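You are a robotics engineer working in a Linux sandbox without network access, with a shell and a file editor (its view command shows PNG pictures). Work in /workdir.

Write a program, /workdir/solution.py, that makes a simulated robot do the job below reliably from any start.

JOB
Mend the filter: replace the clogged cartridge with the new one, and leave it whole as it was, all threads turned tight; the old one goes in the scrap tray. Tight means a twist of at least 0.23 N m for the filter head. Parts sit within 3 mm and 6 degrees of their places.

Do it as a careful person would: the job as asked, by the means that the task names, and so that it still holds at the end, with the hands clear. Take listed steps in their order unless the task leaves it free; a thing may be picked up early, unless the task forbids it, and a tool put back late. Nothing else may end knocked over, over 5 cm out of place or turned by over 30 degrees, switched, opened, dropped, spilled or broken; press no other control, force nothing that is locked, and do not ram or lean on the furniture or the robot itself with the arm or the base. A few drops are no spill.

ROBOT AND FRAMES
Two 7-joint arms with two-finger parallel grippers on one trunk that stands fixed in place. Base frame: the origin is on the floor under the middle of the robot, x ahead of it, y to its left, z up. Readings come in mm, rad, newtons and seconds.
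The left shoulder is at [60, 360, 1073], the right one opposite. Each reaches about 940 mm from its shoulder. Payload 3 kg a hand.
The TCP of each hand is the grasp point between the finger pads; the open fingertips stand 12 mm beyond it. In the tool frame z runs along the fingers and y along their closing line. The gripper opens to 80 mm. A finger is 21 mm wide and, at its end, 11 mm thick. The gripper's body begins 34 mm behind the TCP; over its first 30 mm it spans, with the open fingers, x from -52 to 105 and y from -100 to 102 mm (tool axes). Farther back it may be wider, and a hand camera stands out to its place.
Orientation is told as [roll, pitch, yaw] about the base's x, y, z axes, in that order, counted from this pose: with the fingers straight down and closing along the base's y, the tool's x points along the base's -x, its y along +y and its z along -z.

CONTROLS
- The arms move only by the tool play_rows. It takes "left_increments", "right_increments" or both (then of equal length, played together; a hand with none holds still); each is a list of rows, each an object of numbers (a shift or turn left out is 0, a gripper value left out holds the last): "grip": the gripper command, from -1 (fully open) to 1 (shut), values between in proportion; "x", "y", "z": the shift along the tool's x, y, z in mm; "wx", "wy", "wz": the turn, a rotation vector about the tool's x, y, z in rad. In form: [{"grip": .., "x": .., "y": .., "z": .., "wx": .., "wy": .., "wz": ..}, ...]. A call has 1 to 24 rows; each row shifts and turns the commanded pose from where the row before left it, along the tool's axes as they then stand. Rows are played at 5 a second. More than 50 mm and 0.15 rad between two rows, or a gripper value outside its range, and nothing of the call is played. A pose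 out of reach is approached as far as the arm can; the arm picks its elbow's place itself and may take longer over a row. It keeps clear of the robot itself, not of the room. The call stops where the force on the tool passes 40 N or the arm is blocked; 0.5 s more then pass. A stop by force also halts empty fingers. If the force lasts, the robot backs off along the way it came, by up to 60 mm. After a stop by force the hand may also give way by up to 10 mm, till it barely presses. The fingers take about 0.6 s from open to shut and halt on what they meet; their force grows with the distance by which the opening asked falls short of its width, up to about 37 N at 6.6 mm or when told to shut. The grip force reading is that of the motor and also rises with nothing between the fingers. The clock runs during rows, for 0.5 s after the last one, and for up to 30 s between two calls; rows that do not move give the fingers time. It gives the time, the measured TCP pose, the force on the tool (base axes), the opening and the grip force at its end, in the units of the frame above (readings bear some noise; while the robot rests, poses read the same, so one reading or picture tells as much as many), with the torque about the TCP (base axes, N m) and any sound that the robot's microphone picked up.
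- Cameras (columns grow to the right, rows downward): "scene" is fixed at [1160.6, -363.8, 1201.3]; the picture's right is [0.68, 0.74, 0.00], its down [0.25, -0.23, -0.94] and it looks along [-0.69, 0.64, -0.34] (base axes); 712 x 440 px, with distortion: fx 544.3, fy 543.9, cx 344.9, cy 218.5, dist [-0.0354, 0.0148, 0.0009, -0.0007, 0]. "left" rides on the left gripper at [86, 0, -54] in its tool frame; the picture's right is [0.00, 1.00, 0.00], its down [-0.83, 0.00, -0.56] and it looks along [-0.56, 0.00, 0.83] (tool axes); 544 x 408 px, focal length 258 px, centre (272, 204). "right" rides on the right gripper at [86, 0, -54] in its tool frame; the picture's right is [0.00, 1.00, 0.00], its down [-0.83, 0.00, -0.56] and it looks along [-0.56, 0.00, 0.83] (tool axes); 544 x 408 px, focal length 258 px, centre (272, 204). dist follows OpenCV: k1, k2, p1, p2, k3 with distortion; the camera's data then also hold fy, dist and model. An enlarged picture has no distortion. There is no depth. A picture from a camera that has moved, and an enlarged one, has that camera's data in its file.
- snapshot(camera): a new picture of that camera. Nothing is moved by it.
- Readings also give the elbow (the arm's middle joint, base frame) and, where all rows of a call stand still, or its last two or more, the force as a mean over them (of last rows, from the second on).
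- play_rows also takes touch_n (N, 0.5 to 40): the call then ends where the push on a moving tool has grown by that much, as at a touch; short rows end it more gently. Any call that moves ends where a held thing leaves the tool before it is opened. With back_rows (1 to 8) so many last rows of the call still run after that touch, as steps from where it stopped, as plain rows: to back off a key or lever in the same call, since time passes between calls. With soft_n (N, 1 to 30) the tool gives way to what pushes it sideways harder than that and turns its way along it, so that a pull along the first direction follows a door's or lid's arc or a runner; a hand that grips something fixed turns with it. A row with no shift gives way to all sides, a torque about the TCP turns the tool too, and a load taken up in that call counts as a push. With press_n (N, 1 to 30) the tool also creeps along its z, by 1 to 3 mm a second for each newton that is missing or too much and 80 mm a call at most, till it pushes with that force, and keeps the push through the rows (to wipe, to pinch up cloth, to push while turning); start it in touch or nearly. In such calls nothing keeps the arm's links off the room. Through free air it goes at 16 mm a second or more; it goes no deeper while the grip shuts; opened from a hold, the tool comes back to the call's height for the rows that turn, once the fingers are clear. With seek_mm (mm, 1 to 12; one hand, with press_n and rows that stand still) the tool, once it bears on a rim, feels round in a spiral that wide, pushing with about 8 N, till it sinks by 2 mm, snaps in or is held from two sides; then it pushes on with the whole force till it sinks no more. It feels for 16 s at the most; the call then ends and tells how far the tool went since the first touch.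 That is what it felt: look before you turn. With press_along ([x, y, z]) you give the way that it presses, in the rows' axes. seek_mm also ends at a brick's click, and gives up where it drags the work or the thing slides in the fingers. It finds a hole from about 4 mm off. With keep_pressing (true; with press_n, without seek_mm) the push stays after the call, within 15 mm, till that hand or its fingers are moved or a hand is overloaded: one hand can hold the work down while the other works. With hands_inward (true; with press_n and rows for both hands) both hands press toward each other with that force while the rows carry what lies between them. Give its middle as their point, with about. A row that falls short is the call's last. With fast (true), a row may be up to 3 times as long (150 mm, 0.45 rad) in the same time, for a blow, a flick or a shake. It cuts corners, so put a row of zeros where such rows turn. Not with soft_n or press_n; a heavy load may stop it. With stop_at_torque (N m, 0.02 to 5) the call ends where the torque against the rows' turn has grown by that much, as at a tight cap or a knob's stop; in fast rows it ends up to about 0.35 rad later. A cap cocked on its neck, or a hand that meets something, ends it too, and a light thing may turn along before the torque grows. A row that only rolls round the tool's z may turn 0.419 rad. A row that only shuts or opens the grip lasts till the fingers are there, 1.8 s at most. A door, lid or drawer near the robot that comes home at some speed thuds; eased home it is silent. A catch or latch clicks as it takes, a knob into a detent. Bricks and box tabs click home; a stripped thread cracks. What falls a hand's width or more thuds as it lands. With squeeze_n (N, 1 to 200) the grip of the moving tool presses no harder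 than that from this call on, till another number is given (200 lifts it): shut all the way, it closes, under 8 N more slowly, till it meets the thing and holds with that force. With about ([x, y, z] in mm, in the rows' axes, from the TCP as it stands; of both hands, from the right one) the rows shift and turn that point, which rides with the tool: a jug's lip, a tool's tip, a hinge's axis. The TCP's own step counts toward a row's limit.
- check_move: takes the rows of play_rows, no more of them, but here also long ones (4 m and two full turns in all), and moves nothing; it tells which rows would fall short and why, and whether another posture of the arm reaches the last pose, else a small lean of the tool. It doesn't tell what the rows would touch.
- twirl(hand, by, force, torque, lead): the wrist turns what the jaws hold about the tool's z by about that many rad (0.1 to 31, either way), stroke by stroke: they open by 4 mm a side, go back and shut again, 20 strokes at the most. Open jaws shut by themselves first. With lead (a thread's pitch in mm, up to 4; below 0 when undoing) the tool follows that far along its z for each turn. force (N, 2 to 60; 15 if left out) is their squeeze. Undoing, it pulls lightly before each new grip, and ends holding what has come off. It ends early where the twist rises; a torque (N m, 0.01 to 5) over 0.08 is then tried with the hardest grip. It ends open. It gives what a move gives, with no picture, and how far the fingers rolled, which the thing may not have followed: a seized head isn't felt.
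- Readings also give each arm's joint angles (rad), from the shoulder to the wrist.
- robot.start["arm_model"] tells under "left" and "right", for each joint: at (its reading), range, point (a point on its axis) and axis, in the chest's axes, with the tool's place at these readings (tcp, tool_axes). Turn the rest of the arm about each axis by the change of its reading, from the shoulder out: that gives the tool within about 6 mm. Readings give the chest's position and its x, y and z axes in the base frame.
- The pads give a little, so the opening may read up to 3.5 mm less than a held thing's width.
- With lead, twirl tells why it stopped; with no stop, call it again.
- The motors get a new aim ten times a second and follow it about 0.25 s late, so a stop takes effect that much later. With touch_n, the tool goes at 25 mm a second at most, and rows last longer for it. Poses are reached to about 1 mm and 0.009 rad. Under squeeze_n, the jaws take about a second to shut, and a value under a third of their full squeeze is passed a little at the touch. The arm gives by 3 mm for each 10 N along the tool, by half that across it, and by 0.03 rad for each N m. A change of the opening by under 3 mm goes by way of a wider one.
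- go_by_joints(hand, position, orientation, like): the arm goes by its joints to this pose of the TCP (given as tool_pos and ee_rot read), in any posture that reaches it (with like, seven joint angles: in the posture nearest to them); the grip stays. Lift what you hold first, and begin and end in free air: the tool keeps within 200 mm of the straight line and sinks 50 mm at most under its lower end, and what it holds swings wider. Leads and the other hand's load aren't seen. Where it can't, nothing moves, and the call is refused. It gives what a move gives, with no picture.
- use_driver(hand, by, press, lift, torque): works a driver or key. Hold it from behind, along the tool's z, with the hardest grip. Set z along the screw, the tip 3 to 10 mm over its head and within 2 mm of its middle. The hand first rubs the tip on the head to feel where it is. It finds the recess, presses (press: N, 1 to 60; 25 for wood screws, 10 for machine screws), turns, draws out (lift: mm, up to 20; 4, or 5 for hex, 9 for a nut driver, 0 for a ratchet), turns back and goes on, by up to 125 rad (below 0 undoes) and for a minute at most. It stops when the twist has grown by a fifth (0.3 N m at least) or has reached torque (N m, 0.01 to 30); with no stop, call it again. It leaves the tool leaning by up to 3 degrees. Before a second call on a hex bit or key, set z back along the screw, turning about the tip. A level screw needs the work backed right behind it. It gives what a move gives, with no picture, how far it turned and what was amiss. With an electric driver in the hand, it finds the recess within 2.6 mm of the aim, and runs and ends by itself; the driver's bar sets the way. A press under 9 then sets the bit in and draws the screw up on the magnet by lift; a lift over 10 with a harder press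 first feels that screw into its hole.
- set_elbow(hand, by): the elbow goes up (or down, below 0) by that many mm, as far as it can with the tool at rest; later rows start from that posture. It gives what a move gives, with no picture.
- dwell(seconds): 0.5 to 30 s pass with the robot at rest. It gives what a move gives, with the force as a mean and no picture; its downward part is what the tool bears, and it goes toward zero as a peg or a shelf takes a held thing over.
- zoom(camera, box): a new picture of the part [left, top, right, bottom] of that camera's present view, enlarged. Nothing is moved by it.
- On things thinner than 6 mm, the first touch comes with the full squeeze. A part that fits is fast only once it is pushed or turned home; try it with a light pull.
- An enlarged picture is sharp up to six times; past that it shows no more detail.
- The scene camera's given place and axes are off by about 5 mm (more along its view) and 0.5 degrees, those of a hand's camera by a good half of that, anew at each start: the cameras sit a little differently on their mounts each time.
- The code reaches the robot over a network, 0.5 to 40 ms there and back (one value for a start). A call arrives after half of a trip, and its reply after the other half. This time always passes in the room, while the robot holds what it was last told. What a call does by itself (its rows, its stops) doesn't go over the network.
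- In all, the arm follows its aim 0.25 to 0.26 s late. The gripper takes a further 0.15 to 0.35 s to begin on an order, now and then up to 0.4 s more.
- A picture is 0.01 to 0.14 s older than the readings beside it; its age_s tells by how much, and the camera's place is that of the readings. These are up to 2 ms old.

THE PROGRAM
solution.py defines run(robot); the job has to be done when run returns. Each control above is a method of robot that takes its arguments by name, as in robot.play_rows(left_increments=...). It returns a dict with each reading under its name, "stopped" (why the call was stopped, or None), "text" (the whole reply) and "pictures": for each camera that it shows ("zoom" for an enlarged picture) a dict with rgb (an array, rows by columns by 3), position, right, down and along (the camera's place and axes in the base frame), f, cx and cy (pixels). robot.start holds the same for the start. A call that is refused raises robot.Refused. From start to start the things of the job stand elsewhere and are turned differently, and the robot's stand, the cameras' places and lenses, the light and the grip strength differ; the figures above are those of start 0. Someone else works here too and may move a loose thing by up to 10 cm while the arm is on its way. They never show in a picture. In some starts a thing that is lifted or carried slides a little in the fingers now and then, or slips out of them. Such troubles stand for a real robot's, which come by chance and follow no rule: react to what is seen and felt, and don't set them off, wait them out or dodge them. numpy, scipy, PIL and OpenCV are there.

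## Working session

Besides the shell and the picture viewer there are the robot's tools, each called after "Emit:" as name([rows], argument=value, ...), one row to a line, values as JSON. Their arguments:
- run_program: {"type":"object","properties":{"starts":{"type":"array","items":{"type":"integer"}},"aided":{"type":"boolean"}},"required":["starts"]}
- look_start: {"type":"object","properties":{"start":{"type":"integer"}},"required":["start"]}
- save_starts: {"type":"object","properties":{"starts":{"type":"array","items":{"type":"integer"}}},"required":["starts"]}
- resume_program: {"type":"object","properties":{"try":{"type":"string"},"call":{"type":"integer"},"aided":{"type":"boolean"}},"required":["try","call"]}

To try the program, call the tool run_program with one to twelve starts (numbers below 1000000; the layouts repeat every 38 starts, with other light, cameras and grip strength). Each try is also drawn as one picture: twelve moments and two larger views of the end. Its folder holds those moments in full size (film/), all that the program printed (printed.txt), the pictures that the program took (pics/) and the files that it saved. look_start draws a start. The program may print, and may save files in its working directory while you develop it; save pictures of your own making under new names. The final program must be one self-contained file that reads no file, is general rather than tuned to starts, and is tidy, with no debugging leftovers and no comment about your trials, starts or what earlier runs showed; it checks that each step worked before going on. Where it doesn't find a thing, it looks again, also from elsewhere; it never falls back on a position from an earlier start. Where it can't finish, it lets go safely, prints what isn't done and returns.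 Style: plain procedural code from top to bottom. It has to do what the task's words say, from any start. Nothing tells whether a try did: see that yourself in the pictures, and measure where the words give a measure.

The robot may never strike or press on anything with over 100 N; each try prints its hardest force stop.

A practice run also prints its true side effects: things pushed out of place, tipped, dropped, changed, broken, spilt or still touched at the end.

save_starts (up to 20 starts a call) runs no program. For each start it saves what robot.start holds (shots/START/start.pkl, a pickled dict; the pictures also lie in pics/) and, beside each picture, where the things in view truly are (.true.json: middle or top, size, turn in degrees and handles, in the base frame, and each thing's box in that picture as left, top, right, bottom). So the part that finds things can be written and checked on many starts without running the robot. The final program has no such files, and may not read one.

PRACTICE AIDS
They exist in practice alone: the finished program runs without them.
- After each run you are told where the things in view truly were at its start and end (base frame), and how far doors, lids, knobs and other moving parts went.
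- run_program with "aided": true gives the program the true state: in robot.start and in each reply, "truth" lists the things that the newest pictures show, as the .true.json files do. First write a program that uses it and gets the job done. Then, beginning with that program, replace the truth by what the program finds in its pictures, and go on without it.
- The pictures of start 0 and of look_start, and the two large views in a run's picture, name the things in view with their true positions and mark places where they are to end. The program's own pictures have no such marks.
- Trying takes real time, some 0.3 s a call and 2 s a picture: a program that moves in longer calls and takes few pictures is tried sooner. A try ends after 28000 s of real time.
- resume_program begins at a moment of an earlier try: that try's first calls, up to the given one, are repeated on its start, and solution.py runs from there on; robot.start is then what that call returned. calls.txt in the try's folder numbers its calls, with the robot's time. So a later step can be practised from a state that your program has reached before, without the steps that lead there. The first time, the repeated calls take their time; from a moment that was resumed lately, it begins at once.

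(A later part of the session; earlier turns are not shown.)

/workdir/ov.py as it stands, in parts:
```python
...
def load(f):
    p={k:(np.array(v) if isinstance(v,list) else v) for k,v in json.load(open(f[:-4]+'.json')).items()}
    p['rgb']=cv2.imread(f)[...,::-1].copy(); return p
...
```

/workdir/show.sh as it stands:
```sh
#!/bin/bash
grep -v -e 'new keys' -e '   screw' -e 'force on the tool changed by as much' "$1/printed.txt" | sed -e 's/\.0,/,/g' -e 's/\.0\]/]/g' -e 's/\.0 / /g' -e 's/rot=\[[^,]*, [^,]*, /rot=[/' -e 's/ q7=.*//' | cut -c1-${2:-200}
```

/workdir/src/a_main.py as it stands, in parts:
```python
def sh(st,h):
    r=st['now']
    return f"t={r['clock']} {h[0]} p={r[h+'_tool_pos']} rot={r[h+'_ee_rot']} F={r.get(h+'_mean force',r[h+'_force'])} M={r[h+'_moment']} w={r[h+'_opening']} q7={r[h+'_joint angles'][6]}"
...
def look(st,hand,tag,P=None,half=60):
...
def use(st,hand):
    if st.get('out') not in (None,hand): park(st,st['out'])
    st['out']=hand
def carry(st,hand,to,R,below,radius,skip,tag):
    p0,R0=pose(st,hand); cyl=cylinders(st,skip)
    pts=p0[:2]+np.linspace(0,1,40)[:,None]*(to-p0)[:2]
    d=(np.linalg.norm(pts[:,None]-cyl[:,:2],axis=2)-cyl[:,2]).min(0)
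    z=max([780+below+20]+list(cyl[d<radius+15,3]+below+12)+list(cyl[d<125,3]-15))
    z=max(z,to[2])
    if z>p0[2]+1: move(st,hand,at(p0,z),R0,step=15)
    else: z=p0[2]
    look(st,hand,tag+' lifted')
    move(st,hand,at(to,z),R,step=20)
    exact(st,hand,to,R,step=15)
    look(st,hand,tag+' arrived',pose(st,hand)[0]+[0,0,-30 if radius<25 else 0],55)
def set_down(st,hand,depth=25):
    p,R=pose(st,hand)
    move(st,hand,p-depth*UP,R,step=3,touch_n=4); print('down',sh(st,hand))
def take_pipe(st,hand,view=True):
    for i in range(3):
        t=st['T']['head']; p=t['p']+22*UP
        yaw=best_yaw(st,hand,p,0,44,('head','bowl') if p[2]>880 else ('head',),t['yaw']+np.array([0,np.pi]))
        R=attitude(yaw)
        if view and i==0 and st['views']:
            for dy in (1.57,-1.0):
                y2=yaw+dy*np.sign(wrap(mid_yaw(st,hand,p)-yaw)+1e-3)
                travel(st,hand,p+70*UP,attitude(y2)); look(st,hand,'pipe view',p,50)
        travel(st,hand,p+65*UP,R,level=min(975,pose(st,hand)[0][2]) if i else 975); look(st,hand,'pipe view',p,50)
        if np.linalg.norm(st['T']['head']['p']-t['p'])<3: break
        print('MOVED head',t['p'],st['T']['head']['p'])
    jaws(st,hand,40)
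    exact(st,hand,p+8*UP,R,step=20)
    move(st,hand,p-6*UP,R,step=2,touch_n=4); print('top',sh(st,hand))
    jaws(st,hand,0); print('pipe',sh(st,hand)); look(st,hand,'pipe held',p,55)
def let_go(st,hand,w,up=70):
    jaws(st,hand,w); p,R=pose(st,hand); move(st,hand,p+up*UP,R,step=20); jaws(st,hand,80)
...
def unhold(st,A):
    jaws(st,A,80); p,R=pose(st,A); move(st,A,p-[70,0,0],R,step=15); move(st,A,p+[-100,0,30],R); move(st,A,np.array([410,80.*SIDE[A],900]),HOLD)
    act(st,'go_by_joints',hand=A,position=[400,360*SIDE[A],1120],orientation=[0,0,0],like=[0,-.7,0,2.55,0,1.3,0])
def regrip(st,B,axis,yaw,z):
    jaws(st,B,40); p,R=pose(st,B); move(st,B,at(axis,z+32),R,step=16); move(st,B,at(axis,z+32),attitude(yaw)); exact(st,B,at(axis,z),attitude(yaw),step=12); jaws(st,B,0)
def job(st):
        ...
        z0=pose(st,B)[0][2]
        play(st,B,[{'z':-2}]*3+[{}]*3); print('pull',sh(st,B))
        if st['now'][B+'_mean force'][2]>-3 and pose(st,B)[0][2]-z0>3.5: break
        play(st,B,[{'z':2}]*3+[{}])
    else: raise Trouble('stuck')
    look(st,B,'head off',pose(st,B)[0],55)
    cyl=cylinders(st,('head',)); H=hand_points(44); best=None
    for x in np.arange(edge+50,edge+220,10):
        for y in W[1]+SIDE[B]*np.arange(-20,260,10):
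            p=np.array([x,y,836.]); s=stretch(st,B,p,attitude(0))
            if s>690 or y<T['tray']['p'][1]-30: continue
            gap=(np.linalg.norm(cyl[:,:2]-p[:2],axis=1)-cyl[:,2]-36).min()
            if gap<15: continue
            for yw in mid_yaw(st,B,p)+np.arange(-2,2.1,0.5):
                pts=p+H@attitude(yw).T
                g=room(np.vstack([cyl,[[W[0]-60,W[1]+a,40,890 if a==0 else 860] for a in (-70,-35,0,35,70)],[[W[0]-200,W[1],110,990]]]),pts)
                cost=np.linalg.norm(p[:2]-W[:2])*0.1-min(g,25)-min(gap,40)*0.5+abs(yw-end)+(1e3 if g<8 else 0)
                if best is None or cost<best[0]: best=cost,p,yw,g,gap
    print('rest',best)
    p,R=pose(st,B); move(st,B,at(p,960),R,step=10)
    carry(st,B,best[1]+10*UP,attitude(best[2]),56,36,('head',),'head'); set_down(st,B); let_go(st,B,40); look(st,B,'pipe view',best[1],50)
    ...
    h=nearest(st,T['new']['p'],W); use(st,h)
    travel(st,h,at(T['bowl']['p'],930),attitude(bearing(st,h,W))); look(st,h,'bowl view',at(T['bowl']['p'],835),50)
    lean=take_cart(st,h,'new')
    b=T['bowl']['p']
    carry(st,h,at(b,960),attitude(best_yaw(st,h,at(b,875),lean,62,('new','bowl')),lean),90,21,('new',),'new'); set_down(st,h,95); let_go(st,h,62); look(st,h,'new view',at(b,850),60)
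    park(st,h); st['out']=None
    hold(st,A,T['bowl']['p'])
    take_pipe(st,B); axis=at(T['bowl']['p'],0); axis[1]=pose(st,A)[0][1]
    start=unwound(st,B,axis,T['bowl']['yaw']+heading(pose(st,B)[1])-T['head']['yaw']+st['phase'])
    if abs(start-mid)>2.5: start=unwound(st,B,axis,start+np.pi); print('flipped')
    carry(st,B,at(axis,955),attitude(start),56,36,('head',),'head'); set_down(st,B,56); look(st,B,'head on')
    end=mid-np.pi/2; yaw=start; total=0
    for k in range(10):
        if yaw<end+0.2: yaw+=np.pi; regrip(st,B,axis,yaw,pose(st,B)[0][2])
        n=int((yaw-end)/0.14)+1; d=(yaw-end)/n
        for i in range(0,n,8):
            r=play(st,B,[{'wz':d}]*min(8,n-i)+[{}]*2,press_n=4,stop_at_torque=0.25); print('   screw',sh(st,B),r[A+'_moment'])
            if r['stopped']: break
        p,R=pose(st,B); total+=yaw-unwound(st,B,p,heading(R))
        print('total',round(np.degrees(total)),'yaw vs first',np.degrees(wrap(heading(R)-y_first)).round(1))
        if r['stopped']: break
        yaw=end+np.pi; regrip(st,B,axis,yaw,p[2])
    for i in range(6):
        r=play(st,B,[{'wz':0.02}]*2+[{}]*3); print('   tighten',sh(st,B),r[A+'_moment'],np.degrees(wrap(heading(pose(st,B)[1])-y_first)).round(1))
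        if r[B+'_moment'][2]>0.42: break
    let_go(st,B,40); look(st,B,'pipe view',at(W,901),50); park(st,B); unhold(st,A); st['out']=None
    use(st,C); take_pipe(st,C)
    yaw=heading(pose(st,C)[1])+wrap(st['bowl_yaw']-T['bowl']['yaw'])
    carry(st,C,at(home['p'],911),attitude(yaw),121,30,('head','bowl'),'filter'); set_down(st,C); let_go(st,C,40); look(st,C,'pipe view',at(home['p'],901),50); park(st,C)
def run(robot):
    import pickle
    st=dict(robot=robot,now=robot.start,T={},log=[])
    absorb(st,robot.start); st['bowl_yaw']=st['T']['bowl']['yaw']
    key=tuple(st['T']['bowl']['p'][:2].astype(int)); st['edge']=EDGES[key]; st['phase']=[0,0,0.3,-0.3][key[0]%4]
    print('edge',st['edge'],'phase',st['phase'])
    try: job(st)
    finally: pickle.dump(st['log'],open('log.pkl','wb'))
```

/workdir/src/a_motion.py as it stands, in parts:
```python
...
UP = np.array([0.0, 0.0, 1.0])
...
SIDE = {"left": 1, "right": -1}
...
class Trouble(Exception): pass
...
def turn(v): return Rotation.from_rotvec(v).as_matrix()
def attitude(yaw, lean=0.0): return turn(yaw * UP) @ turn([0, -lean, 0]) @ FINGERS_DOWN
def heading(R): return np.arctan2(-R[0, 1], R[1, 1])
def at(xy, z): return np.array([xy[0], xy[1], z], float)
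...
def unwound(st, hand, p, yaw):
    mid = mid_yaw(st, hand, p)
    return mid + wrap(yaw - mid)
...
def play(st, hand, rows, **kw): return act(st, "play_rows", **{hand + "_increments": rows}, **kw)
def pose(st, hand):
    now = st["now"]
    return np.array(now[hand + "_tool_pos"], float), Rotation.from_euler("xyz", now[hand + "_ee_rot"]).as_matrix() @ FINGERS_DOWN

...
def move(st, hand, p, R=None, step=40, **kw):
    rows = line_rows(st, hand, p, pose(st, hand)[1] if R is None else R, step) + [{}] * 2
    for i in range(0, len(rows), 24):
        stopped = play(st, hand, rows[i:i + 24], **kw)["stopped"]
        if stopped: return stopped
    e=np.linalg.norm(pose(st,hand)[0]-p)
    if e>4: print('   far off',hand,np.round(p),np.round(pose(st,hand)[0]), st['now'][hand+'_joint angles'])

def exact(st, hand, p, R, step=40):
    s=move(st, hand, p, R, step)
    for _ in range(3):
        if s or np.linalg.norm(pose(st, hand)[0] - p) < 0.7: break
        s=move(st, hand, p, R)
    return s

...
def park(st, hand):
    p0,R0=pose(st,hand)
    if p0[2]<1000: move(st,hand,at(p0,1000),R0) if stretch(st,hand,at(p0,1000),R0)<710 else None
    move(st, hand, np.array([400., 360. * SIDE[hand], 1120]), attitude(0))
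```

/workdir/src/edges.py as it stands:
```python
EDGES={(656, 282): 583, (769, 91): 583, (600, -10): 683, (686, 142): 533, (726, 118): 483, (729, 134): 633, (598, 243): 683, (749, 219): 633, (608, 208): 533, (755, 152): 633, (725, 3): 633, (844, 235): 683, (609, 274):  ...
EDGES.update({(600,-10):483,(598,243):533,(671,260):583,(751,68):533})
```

View /workdir/runs/012_start9/film.png

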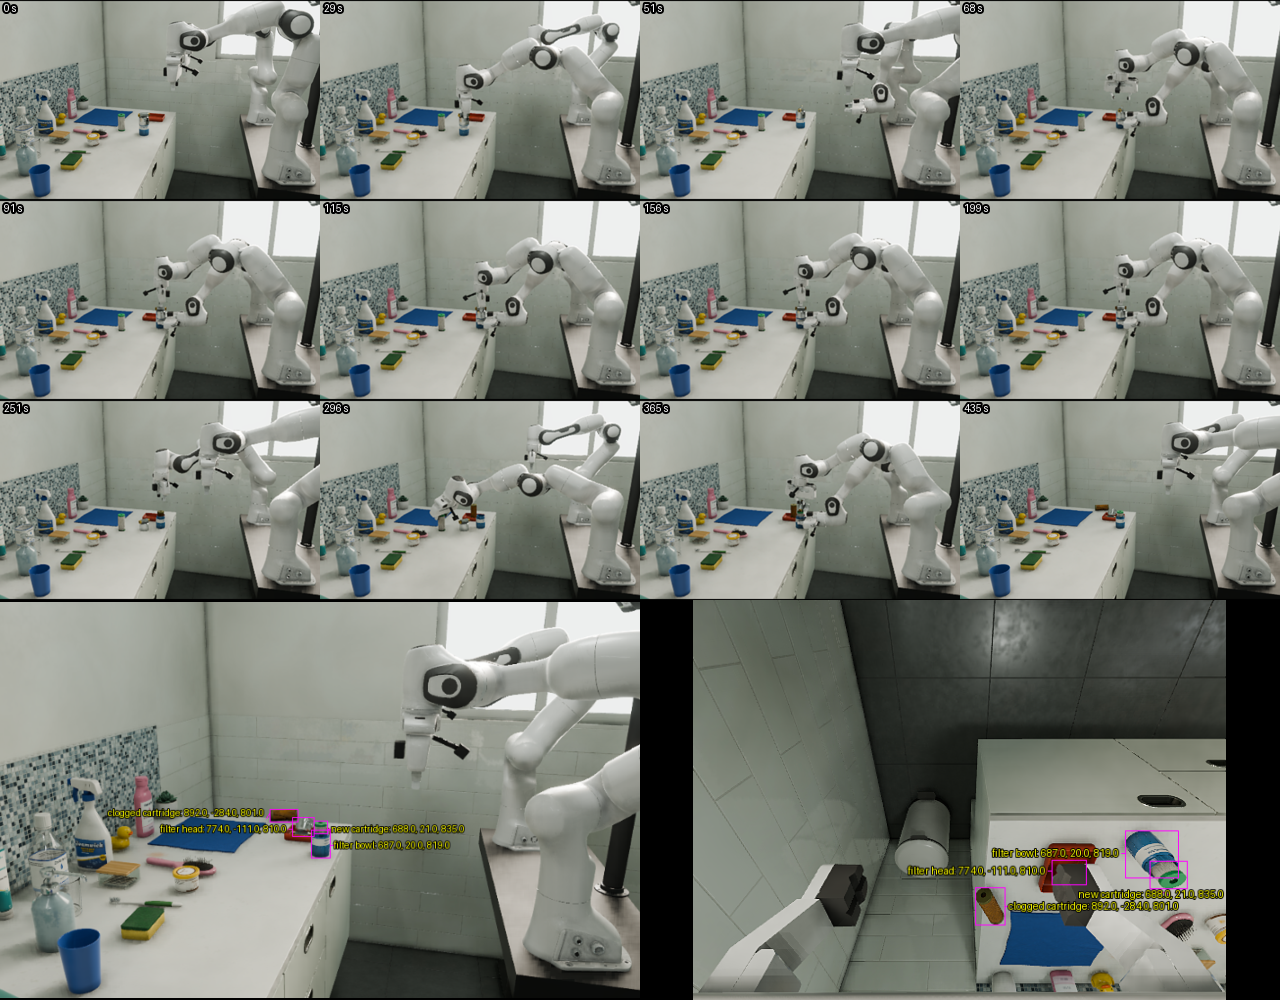

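```bash
cd /workdir && for s in 4 5 7 8; do echo "== $s"; ./show.sh runs/012_start$s 170 | grep -v -e '^pull' -e 'far off' -e '^top' -e 'pipe view' -e '^old' -e '^new' -e 'bowl view' -e '^hold' -e 'edge view' | sed -e 's/| new[^|]*|/|/' -e 's/| old.*tcp/tcp/' | grep -e phase -e 'head ' -e stroke -e total -e flipped -e '^down' -e '^pipe t' -e MOVED | awk '/^stroke/{a=$0;next}{if(a){print a;a=""};print}' | awk '/^total/{a=$0;next}{if(a){print a;a=""};print}' | cut -c1-125; done
```

```text
== 4
edge 483 phase 0.3
pipe t=27.6 l p=[726.1, 117.8, 903.4] rot=[0.909] F=[-0.41, 0.12, 0.47] M=[0.02, 0, -0.04] w=24
pipe held bowl [726, 118, 819] y-128 t0 | head [726, 118, 879] y-128 t0 tcp [726.1 117.8 903.4]
filter lifted bowl [727, 118, 853] y-128 t0 | head [728, 118, 913] y-128 t0 tcp [727.9 117.5 937. ]
filter arrived bowl [534, 200, 827] y90 t1 | head [534, 200, 887] y90 t1 tcp [533.4 200.2 911. ]
down t=37.4 l p=[533.6, 200.5, 903.7] rot=[-1.567] F=[0.6, 0.6, -3.1] M=[0.06, 0.03, 0] w=24
pipe t=78.7 r p=[534.3, 201.3, 903.4] rot=[1.572] F=[0.52, 0.33, 0.37] M=[0.04, -0.04, 0.03] w=24.1
pipe held bowl [534, 200, 819] y90 t0 | head [534, 200, 879] y90 t0 tcp [534.3 201.3 903.4]
stroke 1174 t=215.1 r p=[534.3, 199.8, 913.3] rot=[-3.061] F=[0.12, -0.04, -0.92] M=[0.04, -0.01, 0.01] w=24
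head off bowl [534, 200, 819] y90 t0 | head [534, 200, 894] y-176 t0 tcp [534.1 200.3 919.8]
head lifted bowl [534, 200, 819] y90 t0 | head [534, 200, 934] y-176 t0 tcp [534.1 200.2 960.2]
head arrived bowl [534, 200, 819] y90 t0 | head [693, 90, 820] y-166 t0 tcp [693.1  89.8 846.2]
down t=228.2 r p=[693.2, 90.1, 840.2] rot=[-2.88] F=[0.5, -0.2, -0.6] M=[0.01, -0.01, 0.03] w=24
down t=273.3 l p=[566.1, 81.4, 873.9] rot=[-0.499] F=[0.4, -0.3, 0.2] M=[0.02, 0, -0.01] w=40.8
down t=308.1 l p=[533.6, 201.3, 875] rot=[-0.591] F=[1.2, 0.3, 0.1] M=[0, -0.03, -0.01] w=41
pipe t=346.6 r p=[694.7, 90.1, 838] rot=[-2.878] F=[-0.12, -0.22, -0.02] M=[-0.02, 0.03, -0.02] w=24
pipe held bowl [535, 202, 819] y90 t0 | head [693, 90, 814] y-165 t0 tcp [694.7  90.1 838. ]
head lifted bowl [535, 202, 819] y90 t0 | head [691, 89, 931] y-165 t0 tcp [693.4  89.6 955. ]
head arrived bowl [535, 202, 819] y90 t0 | head [534, 203, 931] y107 t0 tcp [534.7 201.2 955.1]
down t=359.3 r p=[536, 202.6, 916.1] rot=[1.874] F=[1, -0.9, 0.1] M=[0, 0.01, -0.01] w=24
head on bowl [535, 202, 819] y90 t0 | head [536, 205, 892] y107 t0 tcp [536.  202.6 916.1]
total 1143 yaw vs first -45.5
pipe t=514.3 l p=[535.8, 202.2, 903.7] rot=[0.787] F=[-0.23, 0.4, 0.22] M=[-0.01, 0.04, 0] w=24
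pipe held bowl [535, 201, 819] y89 t0 | head [535, 201, 879] y45 t0 tcp [535.8 202.2 903.7]
filter lifted bowl [535, 200, 934] y89 t0 | head [535, 200, 994] y45 t0 tcp [ 535.8  201.2 1018.4]
filter arrived bowl [728, 119, 827] y-128 t1 | head [728, 118, 887] y-172 t1 tcp [726.5 117.8 911.1]
down t=528.8 l p=[726.9, 116.7, 903.7] rot=[-3.001] F=[-0.5, -0.6, -2.6] M=[-0.01, 0.03, 0.01] w=24
== 5
edge 633 phase 0
pipe t=30.8 l p=[729.1, 134.1, 903.4] rot=[-1.29] F=[0.07, -0.33, 0.24] M=[-0.15, -0.11, -0.04] w=23.9
pipe held bowl [729, 134, 819] y-74 t0 | head [729, 134, 879] y-74 t0 tcp [729.1 134.1 903.4]
filter lifted bowl [728, 135, 836] y-74 t0 | head [728, 134, 897] y-74 t0 tcp [728.5 134.6 921.1]
filter arrived bowl [683, 60, 827] y-90 t0 | head [683, 60, 887] y-90 t0 tcp [682.6  59.7 911.9]
down t=40.3 l p=[683.4, 60.4, 903.6] rot=[-1.572] F=[-1.3, -0.3, -2.9] M=[0.01, 0, 0] w=23.9
pipe t=74.8 l p=[683.3, 59.7, 903.4] rot=[-1.571] F=[0.01, 0.1, 0.52] M=[0.02, 0, 0] w=24
pipe held bowl [683, 60, 819] y-90 t0 | head [683, 60, 879] y-90 t0 tcp [683.3  59.7 903.4]
stroke 1190 t=213.1 l p=[683.5, 59.3, 913.6] rot=[0.337] F=[0.84, 1.17, -1.37] M=[0.1, 0.03, 0.01] w=23.8
head off bowl [683, 60, 819] y-90 t0 | head [684, 59, 895] y19 t0 tcp [683.8  59.5 920.2]
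head lifted bowl [683, 60, 819] y-90 t0 | head [683, 58, 934] y19 t0 tcp [683.1  58.  959.6]
head arrived bowl [683, 60, 819] y-90 t0 | head [783, 90, 821] y49 t0 tcp [782.7  90.1 846.6]
down t=230.8 l p=[782.7, 89.9, 839.1] rot=[0.862] F=[0, 0.1, 1.3] M=[0.06, 0.01, 0.03] w=23.8
down t=277.6 r p=[761.2, -65.2, 874.8] rot=[0.398] F=[-1, -0.8, 0] M=[-0.03, 0.02, -0.03] w=41.1
down t=320.1 l p=[682.6, 60.2, 874.8] rot=[-0.443] F=[0.7, -0.2, 0.6] M=[0.03, -0.04, 0] w=40.8
pipe t=357.1 l p=[782.3, 89.8, 838.1] rot=[-2.29] F=[0.44, -0.05, 0.43] M=[-0.04, 0.03, -0.04] w=23.9
pipe held bowl [682, 62, 819] y-90 t0 | head [782, 90, 814] y49 t0 tcp [782.3  89.8 838.1]
flipped
head lifted bowl [682, 61, 819] y-90 t0 | head [782, 90, 930] y49 t0 tcp [781.4  89.5 954.6]
head arrived bowl [682, 62, 819] y-90 t0 | head [680, 62, 929] y90 t4 tcp [681.8  61.8 955.4]
down t=367.7 l p=[682.4, 61.2, 919.9] rot=[-1.569] F=[0.3, -0.5, 0.7] M=[-0.01, -0.03, 0] w=24
head on bowl [682, 62, 819] y-90 t0 | head [681, 61, 894] y90 t4 tcp [682.4  61.2 919.9]
total 1142 yaw vs first -61.1
pipe t=537.3 l p=[682.4, 61.1, 903.3] rot=[0.335] F=[-0.06, 0.44, 0.48] M=[0.02, -0.04, -0.03] w=24
pipe held bowl [682, 61, 819] y-91 t0 | head [682, 61, 879] y19 t0 tcp [682.4  61.1 903.3]
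filter lifted bowl [682, 61, 932] y-91 t0 | head [683, 61, 992] y19 t0 tcp [ 682.9   61.2 1016.8]
filter arrived bowl [729, 134, 826] y-73 t0 | head [729, 134, 886] y36 t0 tcp [729.5 133.7 910.4]
down t=549.3 l p=[728.5, 134.1, 903.5] rot=[0.634] F=[0.2, 0.3, -2.1] M=[-0.01, 0, 0] w=24
== 7
edge 633 phase 0
pipe t=30.4 l p=[748.2, 219.5, 903.5] rot=[1.096] F=[-0.02, -0.11, 0.72] M=[-0.04, -0.02, 0.02] w=23.9
pipe held bowl [748, 220, 819] y-117 t0 | head [748, 220, 879] y-117 t0 tcp [748.2 219.5 903.5]
filter lifted bowl [749, 220, 928] y-117 t0 | head [749, 220, 988] y-117 t0 tcp [ 748.8  219.7 1012.5]
filter arrived bowl [682, 31, 826] y90 t0 | head [682, 31, 886] y90 t0 tcp [682.6  30.4 911. ]
down t=41.5 l p=[681.7, 30.3, 903.9] rot=[-1.572] F=[0.2, -0.7, -2.8] M=[-0.02, 0, -0.02] w=23.9
pipe t=80.2 l p=[681.2, 31.1, 903.4] rot=[-1.572] F=[-0.74, 0.49, 0.28] M=[0.08, -0.01, 0.02] w=24.2
pipe held bowl [681, 31, 819] y90 t0 | head [681, 31, 879] y90 t0 tcp [681.2  31.1 903.4]
stroke 1187 t=216.3 l p=[681.4, 31.2, 913] rot=[0.302] F=[0.08, -0.02, -1.35] M=[-0.01, 0.01, -0.02] w=24.1
head off bowl [681, 31, 819] y90 t0 | head [682, 31, 895] y-163 t0 tcp [681.4  31.4 920.3]
head lifted bowl [681, 31, 819] y90 t0 | head [681, 32, 934] y-163 t0 tcp [681.   31.7 959.5]
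head arrived bowl [681, 31, 819] y90 t0 | head [803, 140, 821] y-127 t0 tcp [802.8 139.7 846. ]
down t=232.4 l p=[801.7, 139.8, 838.8] rot=[0.931] F=[0.2, -0.6, 0.8] M=[0.08, 0, 0] w=24.1
down t=273.6 r p=[759.4, -65.2, 874.4] rot=[0.4] F=[-0.1, 0, 0.3] M=[0.03, 0.04, 0] w=41.2
down t=311.6 l p=[681.7, 31.7, 875.5] rot=[-0.482] F=[0.5, 0.4, 0.1] M=[0, -0.02, 0.01] w=40.8
pipe t=351.2 l p=[803, 141.1, 838.3] rot=[-2.22] F=[-0.36, 0.49, 0.59] M=[-0.02, 0.04, 0.03] w=24.2
pipe held bowl [681, 32, 819] y90 t0 | head [802, 140, 814] y-127 t0 tcp [803.  141.1 838.3]
flipped
head lifted bowl [681, 32, 819] y90 t0 | head [801, 140, 930] y-127 t0 tcp [801.8 141.3 954.6]
head arrived bowl [681, 32, 819] y90 t0 | head [681, 31, 931] y-90 t0 tcp [681.5  32.3 955.3]
down t=361.6 l p=[682, 32.5, 913.2] rot=[-1.571] F=[0.4, 0.1, -0.9] M=[-0.04, -0.02, 0.02] w=24.2
head on bowl [681, 32, 819] y90 t0 | head [682, 31, 889] y-90 t0 tcp [682.   32.5 913.2]
total 1085 yaw vs first -4.9
pipe t=523.7 l p=[681.5, 31.8, 903.6] rot=[-1.848] F=[0.02, 0.24, 0.01] M=[-0.02, -0.03, 0.04] w=24.1
pipe held bowl [681, 32, 819] y89 t0 | head [682, 32, 879] y-106 t0 tcp [681.5  31.8 903.6]
filter lifted bowl [681, 32, 933] y89 t0 | head [681, 32, 993] y-106 t0 tcp [ 681.2   31.9 1017.6]
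filter arrived bowl [748, 220, 827] y-117 t0 | head [748, 220, 887] y48 t0 tcp [748.3 219.8 911.2]
down t=536.1 l p=[748.5, 219.9, 903.6] rot=[0.841] F=[-0.3, 0.5, -2.5] M=[-0.02, 0.01, -0.01] w=24.1
== 8
edge 533 phase 0
pipe t=29.1 l p=[608.5, 207.4, 903.3] rot=[0.962] F=[-0.28, 0.08, 0.15] M=[-0.01, -0.01, -0.02] w=24.1
pipe held bowl [608, 208, 819] y-125 t0 | head [608, 207, 879] y-125 t0 tcp [608.5 207.4 903.3]
filter lifted bowl [608, 208, 836] y-125 t0 | head [608, 208, 897] y-125 t0 tcp [607.9 208.  920.9]
filter arrived bowl [583, 171, 827] y90 t0 | head [583, 170, 887] y90 t0 tcp [582.7 169.9 911.2]
down t=37.6 l p=[582.2, 169.8, 903.6] rot=[-1.576] F=[-0.2, -0.6, -2.9] M=[-0.01, -0.03, 0] w=24.1
pipe t=74.5 r p=[582.8, 170.2, 903.4] rot=[1.569] F=[-0.14, 0.14, 0.13] M=[0.05, 0.03, -0.02] w=24
pipe held bowl [583, 170, 819] y90 t0 | head [583, 170, 879] y90 t0 tcp [582.8 170.2 903.4]
stroke 1170 t=205.4 r p=[582.5, 169.9, 913.3] rot=[-3.142] F=[-0.07, 0.17, -1.26] M=[0.02, 0.01, 0.01] w=23.9
head off bowl [583, 170, 819] y90 t0 | head [583, 170, 894] y-180 t0 tcp [582.9 170.3 919.3]
head lifted bowl [583, 170, 819] y90 t0 | head [583, 170, 935] y-180 t0 tcp [582.4 170.3 960.4]
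head arrived bowl [583, 170, 819] y90 t0 | head [703, 70, 821] y-167 t0 tcp [702.9  70.  846.5]
down t=217.7 r p=[703.6, 69.8, 839.3] rot=[-2.922] F=[-0.1, -1, 0.1] M=[0.03, -0.02, 0.02] w=23.9
down t=266.1 l p=[660.2, -65.4, 874.3] rot=[-0.615] F=[0.5, 0.4, 0] M=[0, 0.01, 0.03] w=40.8
down t=299.5 l p=[582.9, 169.6, 875.5] rot=[-0.344] F=[-0.2, -0.2, 0] M=[-0.01, 0.03, -0.02] w=41
pipe t=333.2 r p=[703.9, 69.7, 838.1] rot=[0.225] F=[0.34, -0.32, 0.37] M=[0.07, 0.03, 0.02] w=24
pipe held bowl [583, 170, 819] y90 t0 | head [704, 70, 814] y-167 t0 tcp [703.9  69.7 838.1]
flipped
head lifted bowl [583, 170, 819] y90 t0 | head [703, 70, 931] y-167 t0 tcp [703.4  70.5 954.8]
head arrived bowl [583, 170, 819] y90 t0 | head [583, 169, 931] y-90 t0 tcp [583.3 169.6 954.9]
down t=343.8 r p=[582.8, 170.2, 910.8] rot=[1.569] F=[1.3, -0.4, 1.4] M=[-0.07, 0.09, -0.03] w=24
head on bowl [583, 170, 819] y90 t0 | head [583, 170, 887] y-90 t0 tcp [582.8 170.2 910.8]
total 1072 yaw vs first 8.6
pipe t=492.9 l p=[583.2, 169.8, 903.3] rot=[-1.501] F=[-0.35, -0.32, 0.42] M=[0, -0.02, -0.01] w=23.9
pipe held bowl [583, 170, 819] y89 t0 | head [583, 170, 879] y-86 t0 tcp [583.2 169.8 903.3]
filter lifted bowl [583, 171, 933] y89 t0 | head [583, 171, 993] y-86 t0 tcp [ 582.7  171.1 1017.6]
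filter arrived bowl [608, 207, 827] y-125 t0 | head [608, 207, 887] y60 t0 tcp [607.7 207.  911.4]
down t=504.1 l p=[607.8, 207.2, 903.3] rot=[1.047] F=[0, -0.2, -2.8] M=[0.01, -0.01, -0.02] w=23.9
```

```bash
cd /workdir && cat > tr.py <<'E'
import pickle,sys,numpy as np
N={'filter bowl':'bowl','filter head':'head','clogged cartridge':'old','new cartridge':'new','scrap tray':'tray'}
for d in sys.argv[1:]:
    L=pickle.load(open(d+'/log.pkl','rb')); last={}; print('==',d); held=None
    for i,r in enumerate(L):
        T={N[t['name']]:t for t in r['truth'] if t['name'] in N}
        w=r['tag'].split()
        if w[-1] in('held','lifted','arrived','off'):
            k={'pipe':'head','filter':'head'}.get(w[0],w[0])
            if k in T:
                rel=r['R'].T@(np.array(T[k]['centre'])-r['p'])
                if w[-1]=='held' : held=rel
                elif np.linalg.norm(rel-held)>2.2 or T[k]['tilt']>1: print(i,r['tag'],'slide',np.round(rel-held,1),'tilt',T[k]['tilt'],'open',r['opening'])
            else: print(i,r['tag'],'not in view',r['opening'])
            moving={k,'bowl','new','old'} if w[0]=='filter' else {k}
        else: moving=set()
        for k,t in T.items():
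            c=np.array(t['centre'])
            if k in last and k not in moving and np.linalg.norm((c-last[k])[:2])>3.5: print(i,r['tag'],'moved',k,last[k],c,t['tilt'])
            last[k]=c
E
python3 tr.py runs/011* runs/012*; grep -n -B2 -A2 'arm near\|blocked\|limit' runs/012_start4/printed.txt | cut -c1-200 | head
```

```text
== runs/011_start3
10 head off slide [-1.  -0.6  1.9] tilt 0 open 23.9
11 head lifted slide [-0.3 -0.5  2.2] tilt 0 open 23.9
== runs/012_start4
8 pipe view moved tray [554.  86. 792.] [565.  82. 792.] 0
11 head lifted slide [-1.6 -0.2  1.8] tilt 0 open 24.0
12 head arrived slide [-1.5 -0.6  1.8] tilt 0 open 24.0
== runs/012_start5
28 head arrived slide [ 0.2 -1.4  2.3] tilt 4 open 24.0
== runs/012_start6
== runs/012_start7
== runs/012_start8
== runs/012_start9
10 head off slide [0.  0.1 2.4] tilt 1 open 23.9
11 head lifted slide [-0.7  0.2  2.1] tilt 1 open 23.9
12 head arrived slide [-0.2 -0.4  2.4] tilt 0 open 23.9
25 pipe view moved head [774.  81. 814.] [762.   0. 814.] 0
29 head arrived slide [-23.7   1.3   0.1] tilt 51 open 22.2
30 head on moved head [680.  -2. 919.] [677.  -7. 911.] 65
31 pipe view moved head [677.  -7. 911.] [ 774. -111.  810.] 131
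31 pipe view moved old [ 761. -113.  834.] [ 892. -284.  801.] 90
31 pipe view moved tray [ 760. -115.  792.] [ 763. -121.  792.] 0
34 filter lifted slide [0. 0. 0.] tilt 131 open 0.1
35 filter arrived slide [281.1 131.2 -20.9] tilt 131 open 0.1
```

```bash
cd /workdir && python3 - <<'E'
s=open('src/a_main.py').read()
a=s.index("    start=unwound(st,B,axis,T['bowl']"); b=s.index("    let_go(st,B,40); look(st,B,'pipe view',at(W,901),50); park(st,B); unhold(st,A); st['out']=None\n    use(st,C)")
s=s[:a]+'''    start=unwound(st,B,axis,T['bowl']['yaw']+heading(pose(st,B)[1])-T['head']['yaw'])
    if abs(start-mid)>2.5: start=unwound(st,B,axis,start+np.pi); print('flipped')
    off=turn(st['phase']*UP)@[2.5,0,0]
    carry(st,B,at(axis+off,955),attitude(start),56,36,('head',),'head'); set_down(st,B,56); look(st,B,'head on')
    r=play(st,B,[{}]*2,press_n=6,seek_mm=5); print('seek',sh(st,B),[l for l in r['text'].split('\\n') if 'seek' in l or 'touch' in l or 'sank' in l or 'felt' in l]); look(st,B,'head on')
    if not st.get('shown'): print(r['text'])
    end=mid-np.pi/2; yaw=start; total=0
    p,R=pose(st,B); axis=at(p,0)
    for k in range(10):
        if yaw<end+0.2: yaw+=np.pi; regrip(st,B,axis,yaw,pose(st,B)[0][2])
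        todo=min(yaw-end,np.radians(1035)-total)
        n=int(todo/0.14)+1; d=todo/n
        for i in range(0,n,22):
            r=play(st,B,[{'wz':d}]*min(22,n-i)+[{}]*2,press_n=4,stop_at_torque=0.25); print('   screw',sh(st,B),r[A+'_moment'])
            if r['stopped']: break
        p,R=pose(st,B); now=unwound(st,B,p,heading(R)); total+=yaw-now; yaw=now
        print('total',round(np.degrees(total)),p[2])
        if r['stopped'] or total>np.radians(1030): break
    if yaw<end+0.3: yaw+=np.pi; regrip(st,B,axis,yaw,pose(st,B)[0][2])
    for i in range(30):
        r=play(st,B,[{'wz':0.025}]*2+[{}]*3); p,R=pose(st,B); now=unwound(st,B,p,heading(R)); total+=yaw-now; yaw=now
        print('   tighten',np.degrees(total).round(1),r[B+'_moment'][2],r[A+'_moment'][2],p[2])
        if r[B+'_moment'][2]>0.55: break
'''+s[b:]
s=s.replace("st['phase']=[0,0,0.3,-0.3][key[0]%4]","st['phase']=key[0]*1.0")
s=s.replace("for y in W[1]+SIDE[B]*np.arange(-20,260,10):","for y in W[1]+SIDE[B]*np.arange(-60,260,10):").replace("if s>690 or y<T['tray']['p'][1]-30: continue","if s>700 or y<T['tray']['p'][1]-70: continue").replace("if gap<15: continue","if gap<8: continue")
s=s.replace("    exact(st,hand,p+8*UP,R,step=20)\n","    if move(st,hand,p+8*UP,R,step=5,touch_n=6): raise Trouble('touch')\n    exact(st,hand,p+8*UP,R)\n")
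s=s.replace("def run(robot):\n    import pickle\n","def run(robot):\n    import pickle,sys\n    sys.stdout=open('out.txt','w',buffering=1)\n")
s=s.replace("    try: job(st)\n","    try: job(st)\n    except Exception as e: print('FAILED',repr(e)); print('FAILED',repr(e),file=sys.stderr)\n")
s=s.replace("    look(st,hand,tag+' lifted')\n","    look(st,hand,tag+' lifted')\n    if st['now'][hand+'_opening']<10: raise Trouble('lost '+tag)\n")
s=s.replace("radius<25 else 0],55)\n","radius<25 else 0],55)\n    if st['now'][hand+'_opening']<10: raise Trouble('lost '+tag)\n")
open('src/a_main.py','w').write(s)
E
cat src/a_motion.py src/edges.py src/a_main.py > solution.py; sed -i 's/printed.txt/out.txt/' show.sh
```

```text
(no output)
```

Emit:
run_program(starts=[10,12,13,14,15,16,17,18,19,20], aided=true)

```text
start 10: the program ran to its end; ended at 561 s after 326 calls; force stops 0; side effects: none; picture: runs/013_start10/film.png
truly, at the start (base frame, mm): filter bowl middle [725.0, 3.0, 819.0], turned -137.0 degrees; new cartridge middle [867.0, 11.0, 830.0], turned 103.0 degrees; filter head middle [725.0, 3.0, 879.0], turned -137.0 degrees; tray top [760.0, -215.0, 784.0], turned 0.0 degrees; scrap tray middle [760.0, -215.0, 792.0], turned 0.0 degrees
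truly, at the end (base frame, mm): filter bowl middle [753.0, -49.0, 809.0], turned -138.0 degrees; filter head middle [793.0, -94.0, 809.0], turned -138.0 degrees; clogged cartridge middle [760.0, -215.0, 834.0], turned 68.0 degrees; tray top [760.0, -215.0, 784.0], turned 0.0 degrees; scrap tray middle [760.0, -215.0, 792.0], turned 0.0 degrees; hairbrush middle [1060.0, 129.0, 800.0], turned 172.0 degrees; lid middle [980.0, 250.0, 828.0], turned -90.0 degrees; body butter jar middle [980.0, 250.0, 805.0], turned -90.0 degrees; right upper drawer middle [814.0, 300.0, 633.0], slid to 0.0 (shut 0.0, open 410.0); counter cupboard door middle [644.0, -161.0, 536.0], turned to 0.0 degrees (shut 0.0, open 105.0); face cloth middle [1101.0, -169.0, 783.0]
truly, parts that move: right upper drawer slides from 0 (shut) to 410 (open) mm: 0 at the start, 0 to 0 on the way, 0 at the end; counter cupboard door turns from 0 (shut) to 105 (open) degrees: 0 at the start, 0 to 0 on the way, 0 at the end
FAILED Trouble('lost filter')

start 12: the program ran to its end; ended at 552 s after 328 calls; force stops 0; side effects: none; picture: runs/013_start12/film.png
truly, at the start (base frame, mm): filter bowl middle [609.0, 274.0, 819.0], turned -93.0 degrees; new cartridge middle [742.0, 325.0, 830.0], turned 116.0 degrees; filter head middle [609.0, 274.0, 879.0], turned -93.0 degrees; tray top [744.0, 139.0, 784.0], turned 63.0 degrees; scrap tray middle [744.0, 139.0, 792.0], turned 63.0 degrees
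truly, at the end (base frame, mm): filter bowl middle [608.0, 277.0, 819.0], turned -92.0 degrees; filter head middle [608.0, 277.0, 879.0], turned 87.0 degrees; clogged cartridge middle [744.0, 139.0, 834.0], turned -157.0 degrees; tray top [744.0, 139.0, 784.0], turned 63.0 degrees
truly, parts that move: right upper drawer slides from 0 (shut) to 410 (open) mm: 0 at the start, 0 to 0 on the way, 0 at the end; counter cupboard door turns from 0 (shut) to 105 (open) degrees: 0 at the start, 0 to 0 on the way, 0 at the end

start 13: the program ran to its end; ended at 571 s after 341 calls; force stops 0; side effects: none; picture: runs/013_start13/film.png
truly, at the start (base frame, mm): filter bowl middle [692.0, -81.0, 819.0], turned -116.0 degrees; new cartridge middle [715.0, 98.0, 830.0], turned -40.0 degrees; filter head middle [692.0, -81.0, 879.0], turned -116.0 degrees; tray top [832.0, -115.0, 784.0], turned 126.0 degrees; scrap tray middle [832.0, -115.0, 792.0], turned 126.0 degrees; lid middle [980.0, 250.0, 828.0], turned -90.0 degrees
truly, at the end (base frame, mm): filter bowl middle [692.0, -81.0, 819.0], turned -116.0 degrees; new cartridge middle [693.0, -82.0, 835.0], turned -80.0 degrees; filter head middle [692.0, -81.0, 879.0], turned 63.0 degrees; clogged cartridge middle [832.0, -116.0, 834.0], turned -115.0 degrees; tray top [832.0, -115.0, 784.0], turned 126.0 degrees
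truly, parts that move: counter cupboard door turns from 0 (shut) to 105 (open) degrees: 0 at the start, 0 to 0 on the way, 0 at the end; right upper drawer slides from 0 (shut) to 410 (open) mm: 0 at the start, 0 to 0 on the way, 0 at the end

start 14: the program ran to its end; ended at 569 s after 336 calls; force stops 0; side effects: none; picture: runs/013_start14/film.png
truly, at the start (base frame, mm): filter bowl middle [715.0, 68.0, 819.0], turned -101.0 degrees; new cartridge middle [808.0, 58.0, 830.0], turned 13.0 degrees; filter head middle [715.0, 68.0, 879.0], turned -101.0 degrees; tray top [710.0, -65.0, 784.0], turned 0.0 degrees; scrap tray middle [710.0, -65.0, 792.0], turned 0.0 degrees; lid middle [930.0, 400.0, 828.0], turned -90.0 degrees
truly, at the end (base frame, mm): filter bowl middle [717.0, 69.0, 819.0], turned -101.0 degrees; filter head middle [717.0, 69.0, 879.0], turned -101.0 degrees; clogged cartridge middle [710.0, -64.0, 834.0], turned -101.0 degrees; tray top [710.0, -65.0, 784.0], turned 0.0 degrees
truly, parts that move: counter cupboard door turns from 0 (shut) to 105 (open) degrees: 0 at the start, 0 to 0 on the way, 0 at the end; right upper drawer slides from 0 (shut) to 410 (open) mm: 0 at the start, 0 to 0 on the way, 0 at the end

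start 15: the program ran to its end; ended at 575 s after 335 calls; force stops 0; side effects: none; picture: runs/013_start15/film.png
truly, at the start (base frame, mm): filter bowl middle [668.0, 30.0, 819.0], turned -25.0 degrees; new cartridge middle [772.0, -46.0, 830.0], turned -42.0 degrees; filter head middle [668.0, 30.0, 879.0], turned -25.0 degrees; tray top [710.0, -165.0, 784.0], turned 0.0 degrees; scrap tray middle [710.0, -165.0, 792.0], turned 0.0 degrees
truly, at the end (base frame, mm): filter bowl middle [668.0, 29.0, 819.0], turned -25.0 degrees; filter head middle [668.0, 29.0, 879.0], turned -37.0 degrees; clogged cartridge middle [711.0, -164.0, 834.0], turned -107.0 degrees; tray top [710.0, -165.0, 784.0], turned 0.0 degrees
truly, parts that move: counter cupboard door turns from 0 (shut) to 105 (open) degrees: 0 at the start, 0 to 0 on the way, 0 at the end; right upper drawer slides from 0 (shut) to 410 (open) mm: 0 at the start, 0 to 0 on the way, 0 at the end

start 16: the program ran to its end; ended at 559 s after 343 calls; force stops 0; side effects: none; picture: runs/013_start16/film.png
truly, at the start (base frame, mm): filter bowl middle [641.0, 243.0, 819.0], turned -57.0 degrees; new cartridge middle [728.0, 307.0, 830.0], turned 141.0 degrees; filter head middle [641.0, 243.0, 879.0], turned -57.0 degrees; tray top [722.0, 105.0, 784.0], turned -101.0 degrees; scrap tray middle [722.0, 105.0, 792.0], turned -101.0 degrees
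truly, at the end (base frame, mm): filter bowl middle [644.0, 245.0, 819.0], turned -58.0 degrees; filter head middle [644.0, 245.0, 879.0], turned -59.0 degrees; clogged cartridge middle [723.0, 105.0, 834.0], turned -83.0 degrees; tray top [722.0, 105.0, 784.0], turned -100.0 degrees
truly, parts that move: right upper drawer slides from 0 (shut) to 410 (open) mm: 0 at the start, 0 to 0 on the way, 0 at the end; counter cupboard door turns from 0 (shut) to 105 (open) degrees: 0 at the start, 0 to 0 on the way, 0 at the end

start 17: the program ran to its end; ended at 41 s after 29 calls; force stops 0; side effects: sf head is still touched; picture: runs/013_start17/film.png
truly, at the start (base frame, mm): filter bowl middle [636.0, 136.0, 819.0], turned -112.0 degrees; new cartridge middle [767.0, 183.0, 830.0], turned 35.0 degrees; filter head middle [636.0, 136.0, 879.0], turned -112.0 degrees; tray top [660.0, -65.0, 784.0], turned 0.0 degrees; scrap tray middle [660.0, -65.0, 792.0], turned 0.0 degrees
truly, at the end (base frame, mm): filter bowl middle [635.0, 131.0, 819.0], turned -112.0 degrees; new cartridge middle [767.0, 183.0, 830.0], turned 35.0 degrees; filter head middle [635.0, 131.0, 879.0], turned -112.0 degrees; tray top [660.0, -65.0, 784.0], turned 0.0 degrees; scrap tray middle [660.0, -65.0, 792.0], turned 0.0 degrees; hairbrush middle [960.0, 279.0, 800.0], turned 172.0 degrees; lid middle [880.0, 400.0, 828.0], turned -90.0 degrees; body butter jar middle [880.0, 400.0, 805.0], turned -90.0 degrees; face cloth middle [1001.0, -19.0, 783.0]; counter cupboard door middle [544.0, -11.0, 536.0], turned to 0.0 degrees (shut 0.0, open 105.0); right upper drawer middle [714.0, 450.0, 633.0], slid to 0.0 (shut 0.0, open 410.0)
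truly, parts that move: counter cupboard door turns from 0 (shut) to 105 (open) degrees: 0 at the start, 0 to 0 on the way, 0 at the end; right upper drawer slides from 0 (shut) to 410 (open) mm: 0 at the start, 0 to 0 on the way, 0 at the end
FAILED Trouble('lost filter')

start 18: the program ran to its end; ended at 573 s after 346 calls; force stops 0; side effects: none; picture: runs/013_start18/film.png
truly, at the start (base frame, mm): filter bowl middle [740.0, 115.0, 819.0], turned -90.0 degrees; new cartridge middle [662.0, 16.0, 830.0], turned -96.0 degrees; filter head middle [740.0, 115.0, 879.0], turned -90.0 degrees; tray top [710.0, -165.0, 784.0], turned 0.0 degrees; scrap tray middle [710.0, -165.0, 792.0], turned 0.0 degrees
truly, at the end (base frame, mm): filter bowl middle [739.0, 116.0, 819.0], turned -90.0 degrees; filter head middle [739.0, 116.0, 879.0], turned 90.0 degrees; clogged cartridge middle [709.0, -164.0, 834.0], turned -129.0 degrees; tray top [710.0, -165.0, 784.0], turned 0.0 degrees
truly, parts that move: right upper drawer slides from 0 (shut) to 410 (open) mm: 0 at the start, 0 to 0 on the way, 0 at the end; counter cupboard door turns from 0 (shut) to 105 (open) degrees: 0 at the start, 0 to 0 on the way, 0 at the end

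start 19: the program ran to its end; ended at 223 s after 132 calls; force stops 0; side effects: sf bowl is still touched; sf head is still touched; picture: runs/013_start19/film.png
truly, at the start (base frame, mm): filter bowl middle [750.0, 257.0, 819.0], turned -72.0 degrees; new cartridge middle [663.0, 303.0, 830.0], turned 3.0 degrees; filter head middle [750.0, 257.0, 879.0], turned -72.0 degrees; tray top [710.0, -15.0, 784.0], turned 0.0 degrees; scrap tray middle [710.0, -15.0, 792.0], turned 0.0 degrees
truly, at the end (base frame, mm): filter bowl middle [633.0, 110.0, 819.0], turned -90.0 degrees; new cartridge middle [663.0, 303.0, 830.0], turned 3.0 degrees; filter head middle [633.0, 110.0, 934.0], turned -6.0 degrees; clogged cartridge middle [633.0, 110.0, 835.0], turned -90.0 degrees; tray top [710.0, -15.0, 784.0], turned 0.0 degrees; scrap tray middle [710.0, -15.0, 792.0], turned 0.0 degrees; counter cupboard door middle [594.0, 39.0, 536.0], turned to 0.0 degrees (shut 0.0, open 105.0); hairbrush middle [1010.0, 329.0, 800.0], turned 172.0 degrees; face cloth middle [1051.0, 31.0, 783.0]
truly, parts that move: right upper drawer slides from 0 (shut) to 410 (open) mm: 0 at the start, 0 to 0 on the way, 0 at the end; counter cupboard door turns from 0 (shut) to 105 (open) degrees: 0 at the start, 0 to 0 on the way, 0 at the end
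FAILED TypeError("'NoneType' object is not subscriptable")

start 20: the program ran to its end; ended at 584 s after 352 calls; force stops 0; side effects: none; picture: runs/013_start20/film.png
truly, at the start (base frame, mm): filter bowl middle [789.0, 53.0, 819.0], turned -71.0 degrees; new cartridge middle [743.0, 198.0, 830.0], turned 39.0 degrees; filter head middle [789.0, 53.0, 879.0], turned -71.0 degrees; tray top [652.0, 1.0, 784.0], turned -167.0 degrees; scrap tray middle [652.0, 1.0, 792.0], turned -167.0 degrees
truly, at the end (base frame, mm): filter bowl middle [788.0, 53.0, 819.0], turned -71.0 degrees; filter head middle [788.0, 53.0, 879.0], turned -82.0 degrees; clogged cartridge middle [652.0, 1.0, 834.0], turned -96.0 degrees; tray top [652.0, 1.0, 784.0], turned -167.0 degrees
truly, parts that move: counter cupboard door turns from 0 (shut) to 105 (open) degrees: 0 at the start, 0 to 0 on the way, 0 at the end; right upper drawer slides from 0 (shut) to 410 (open) mm: 0 at the start, 0 to 0 on the way, 0 at the end
```

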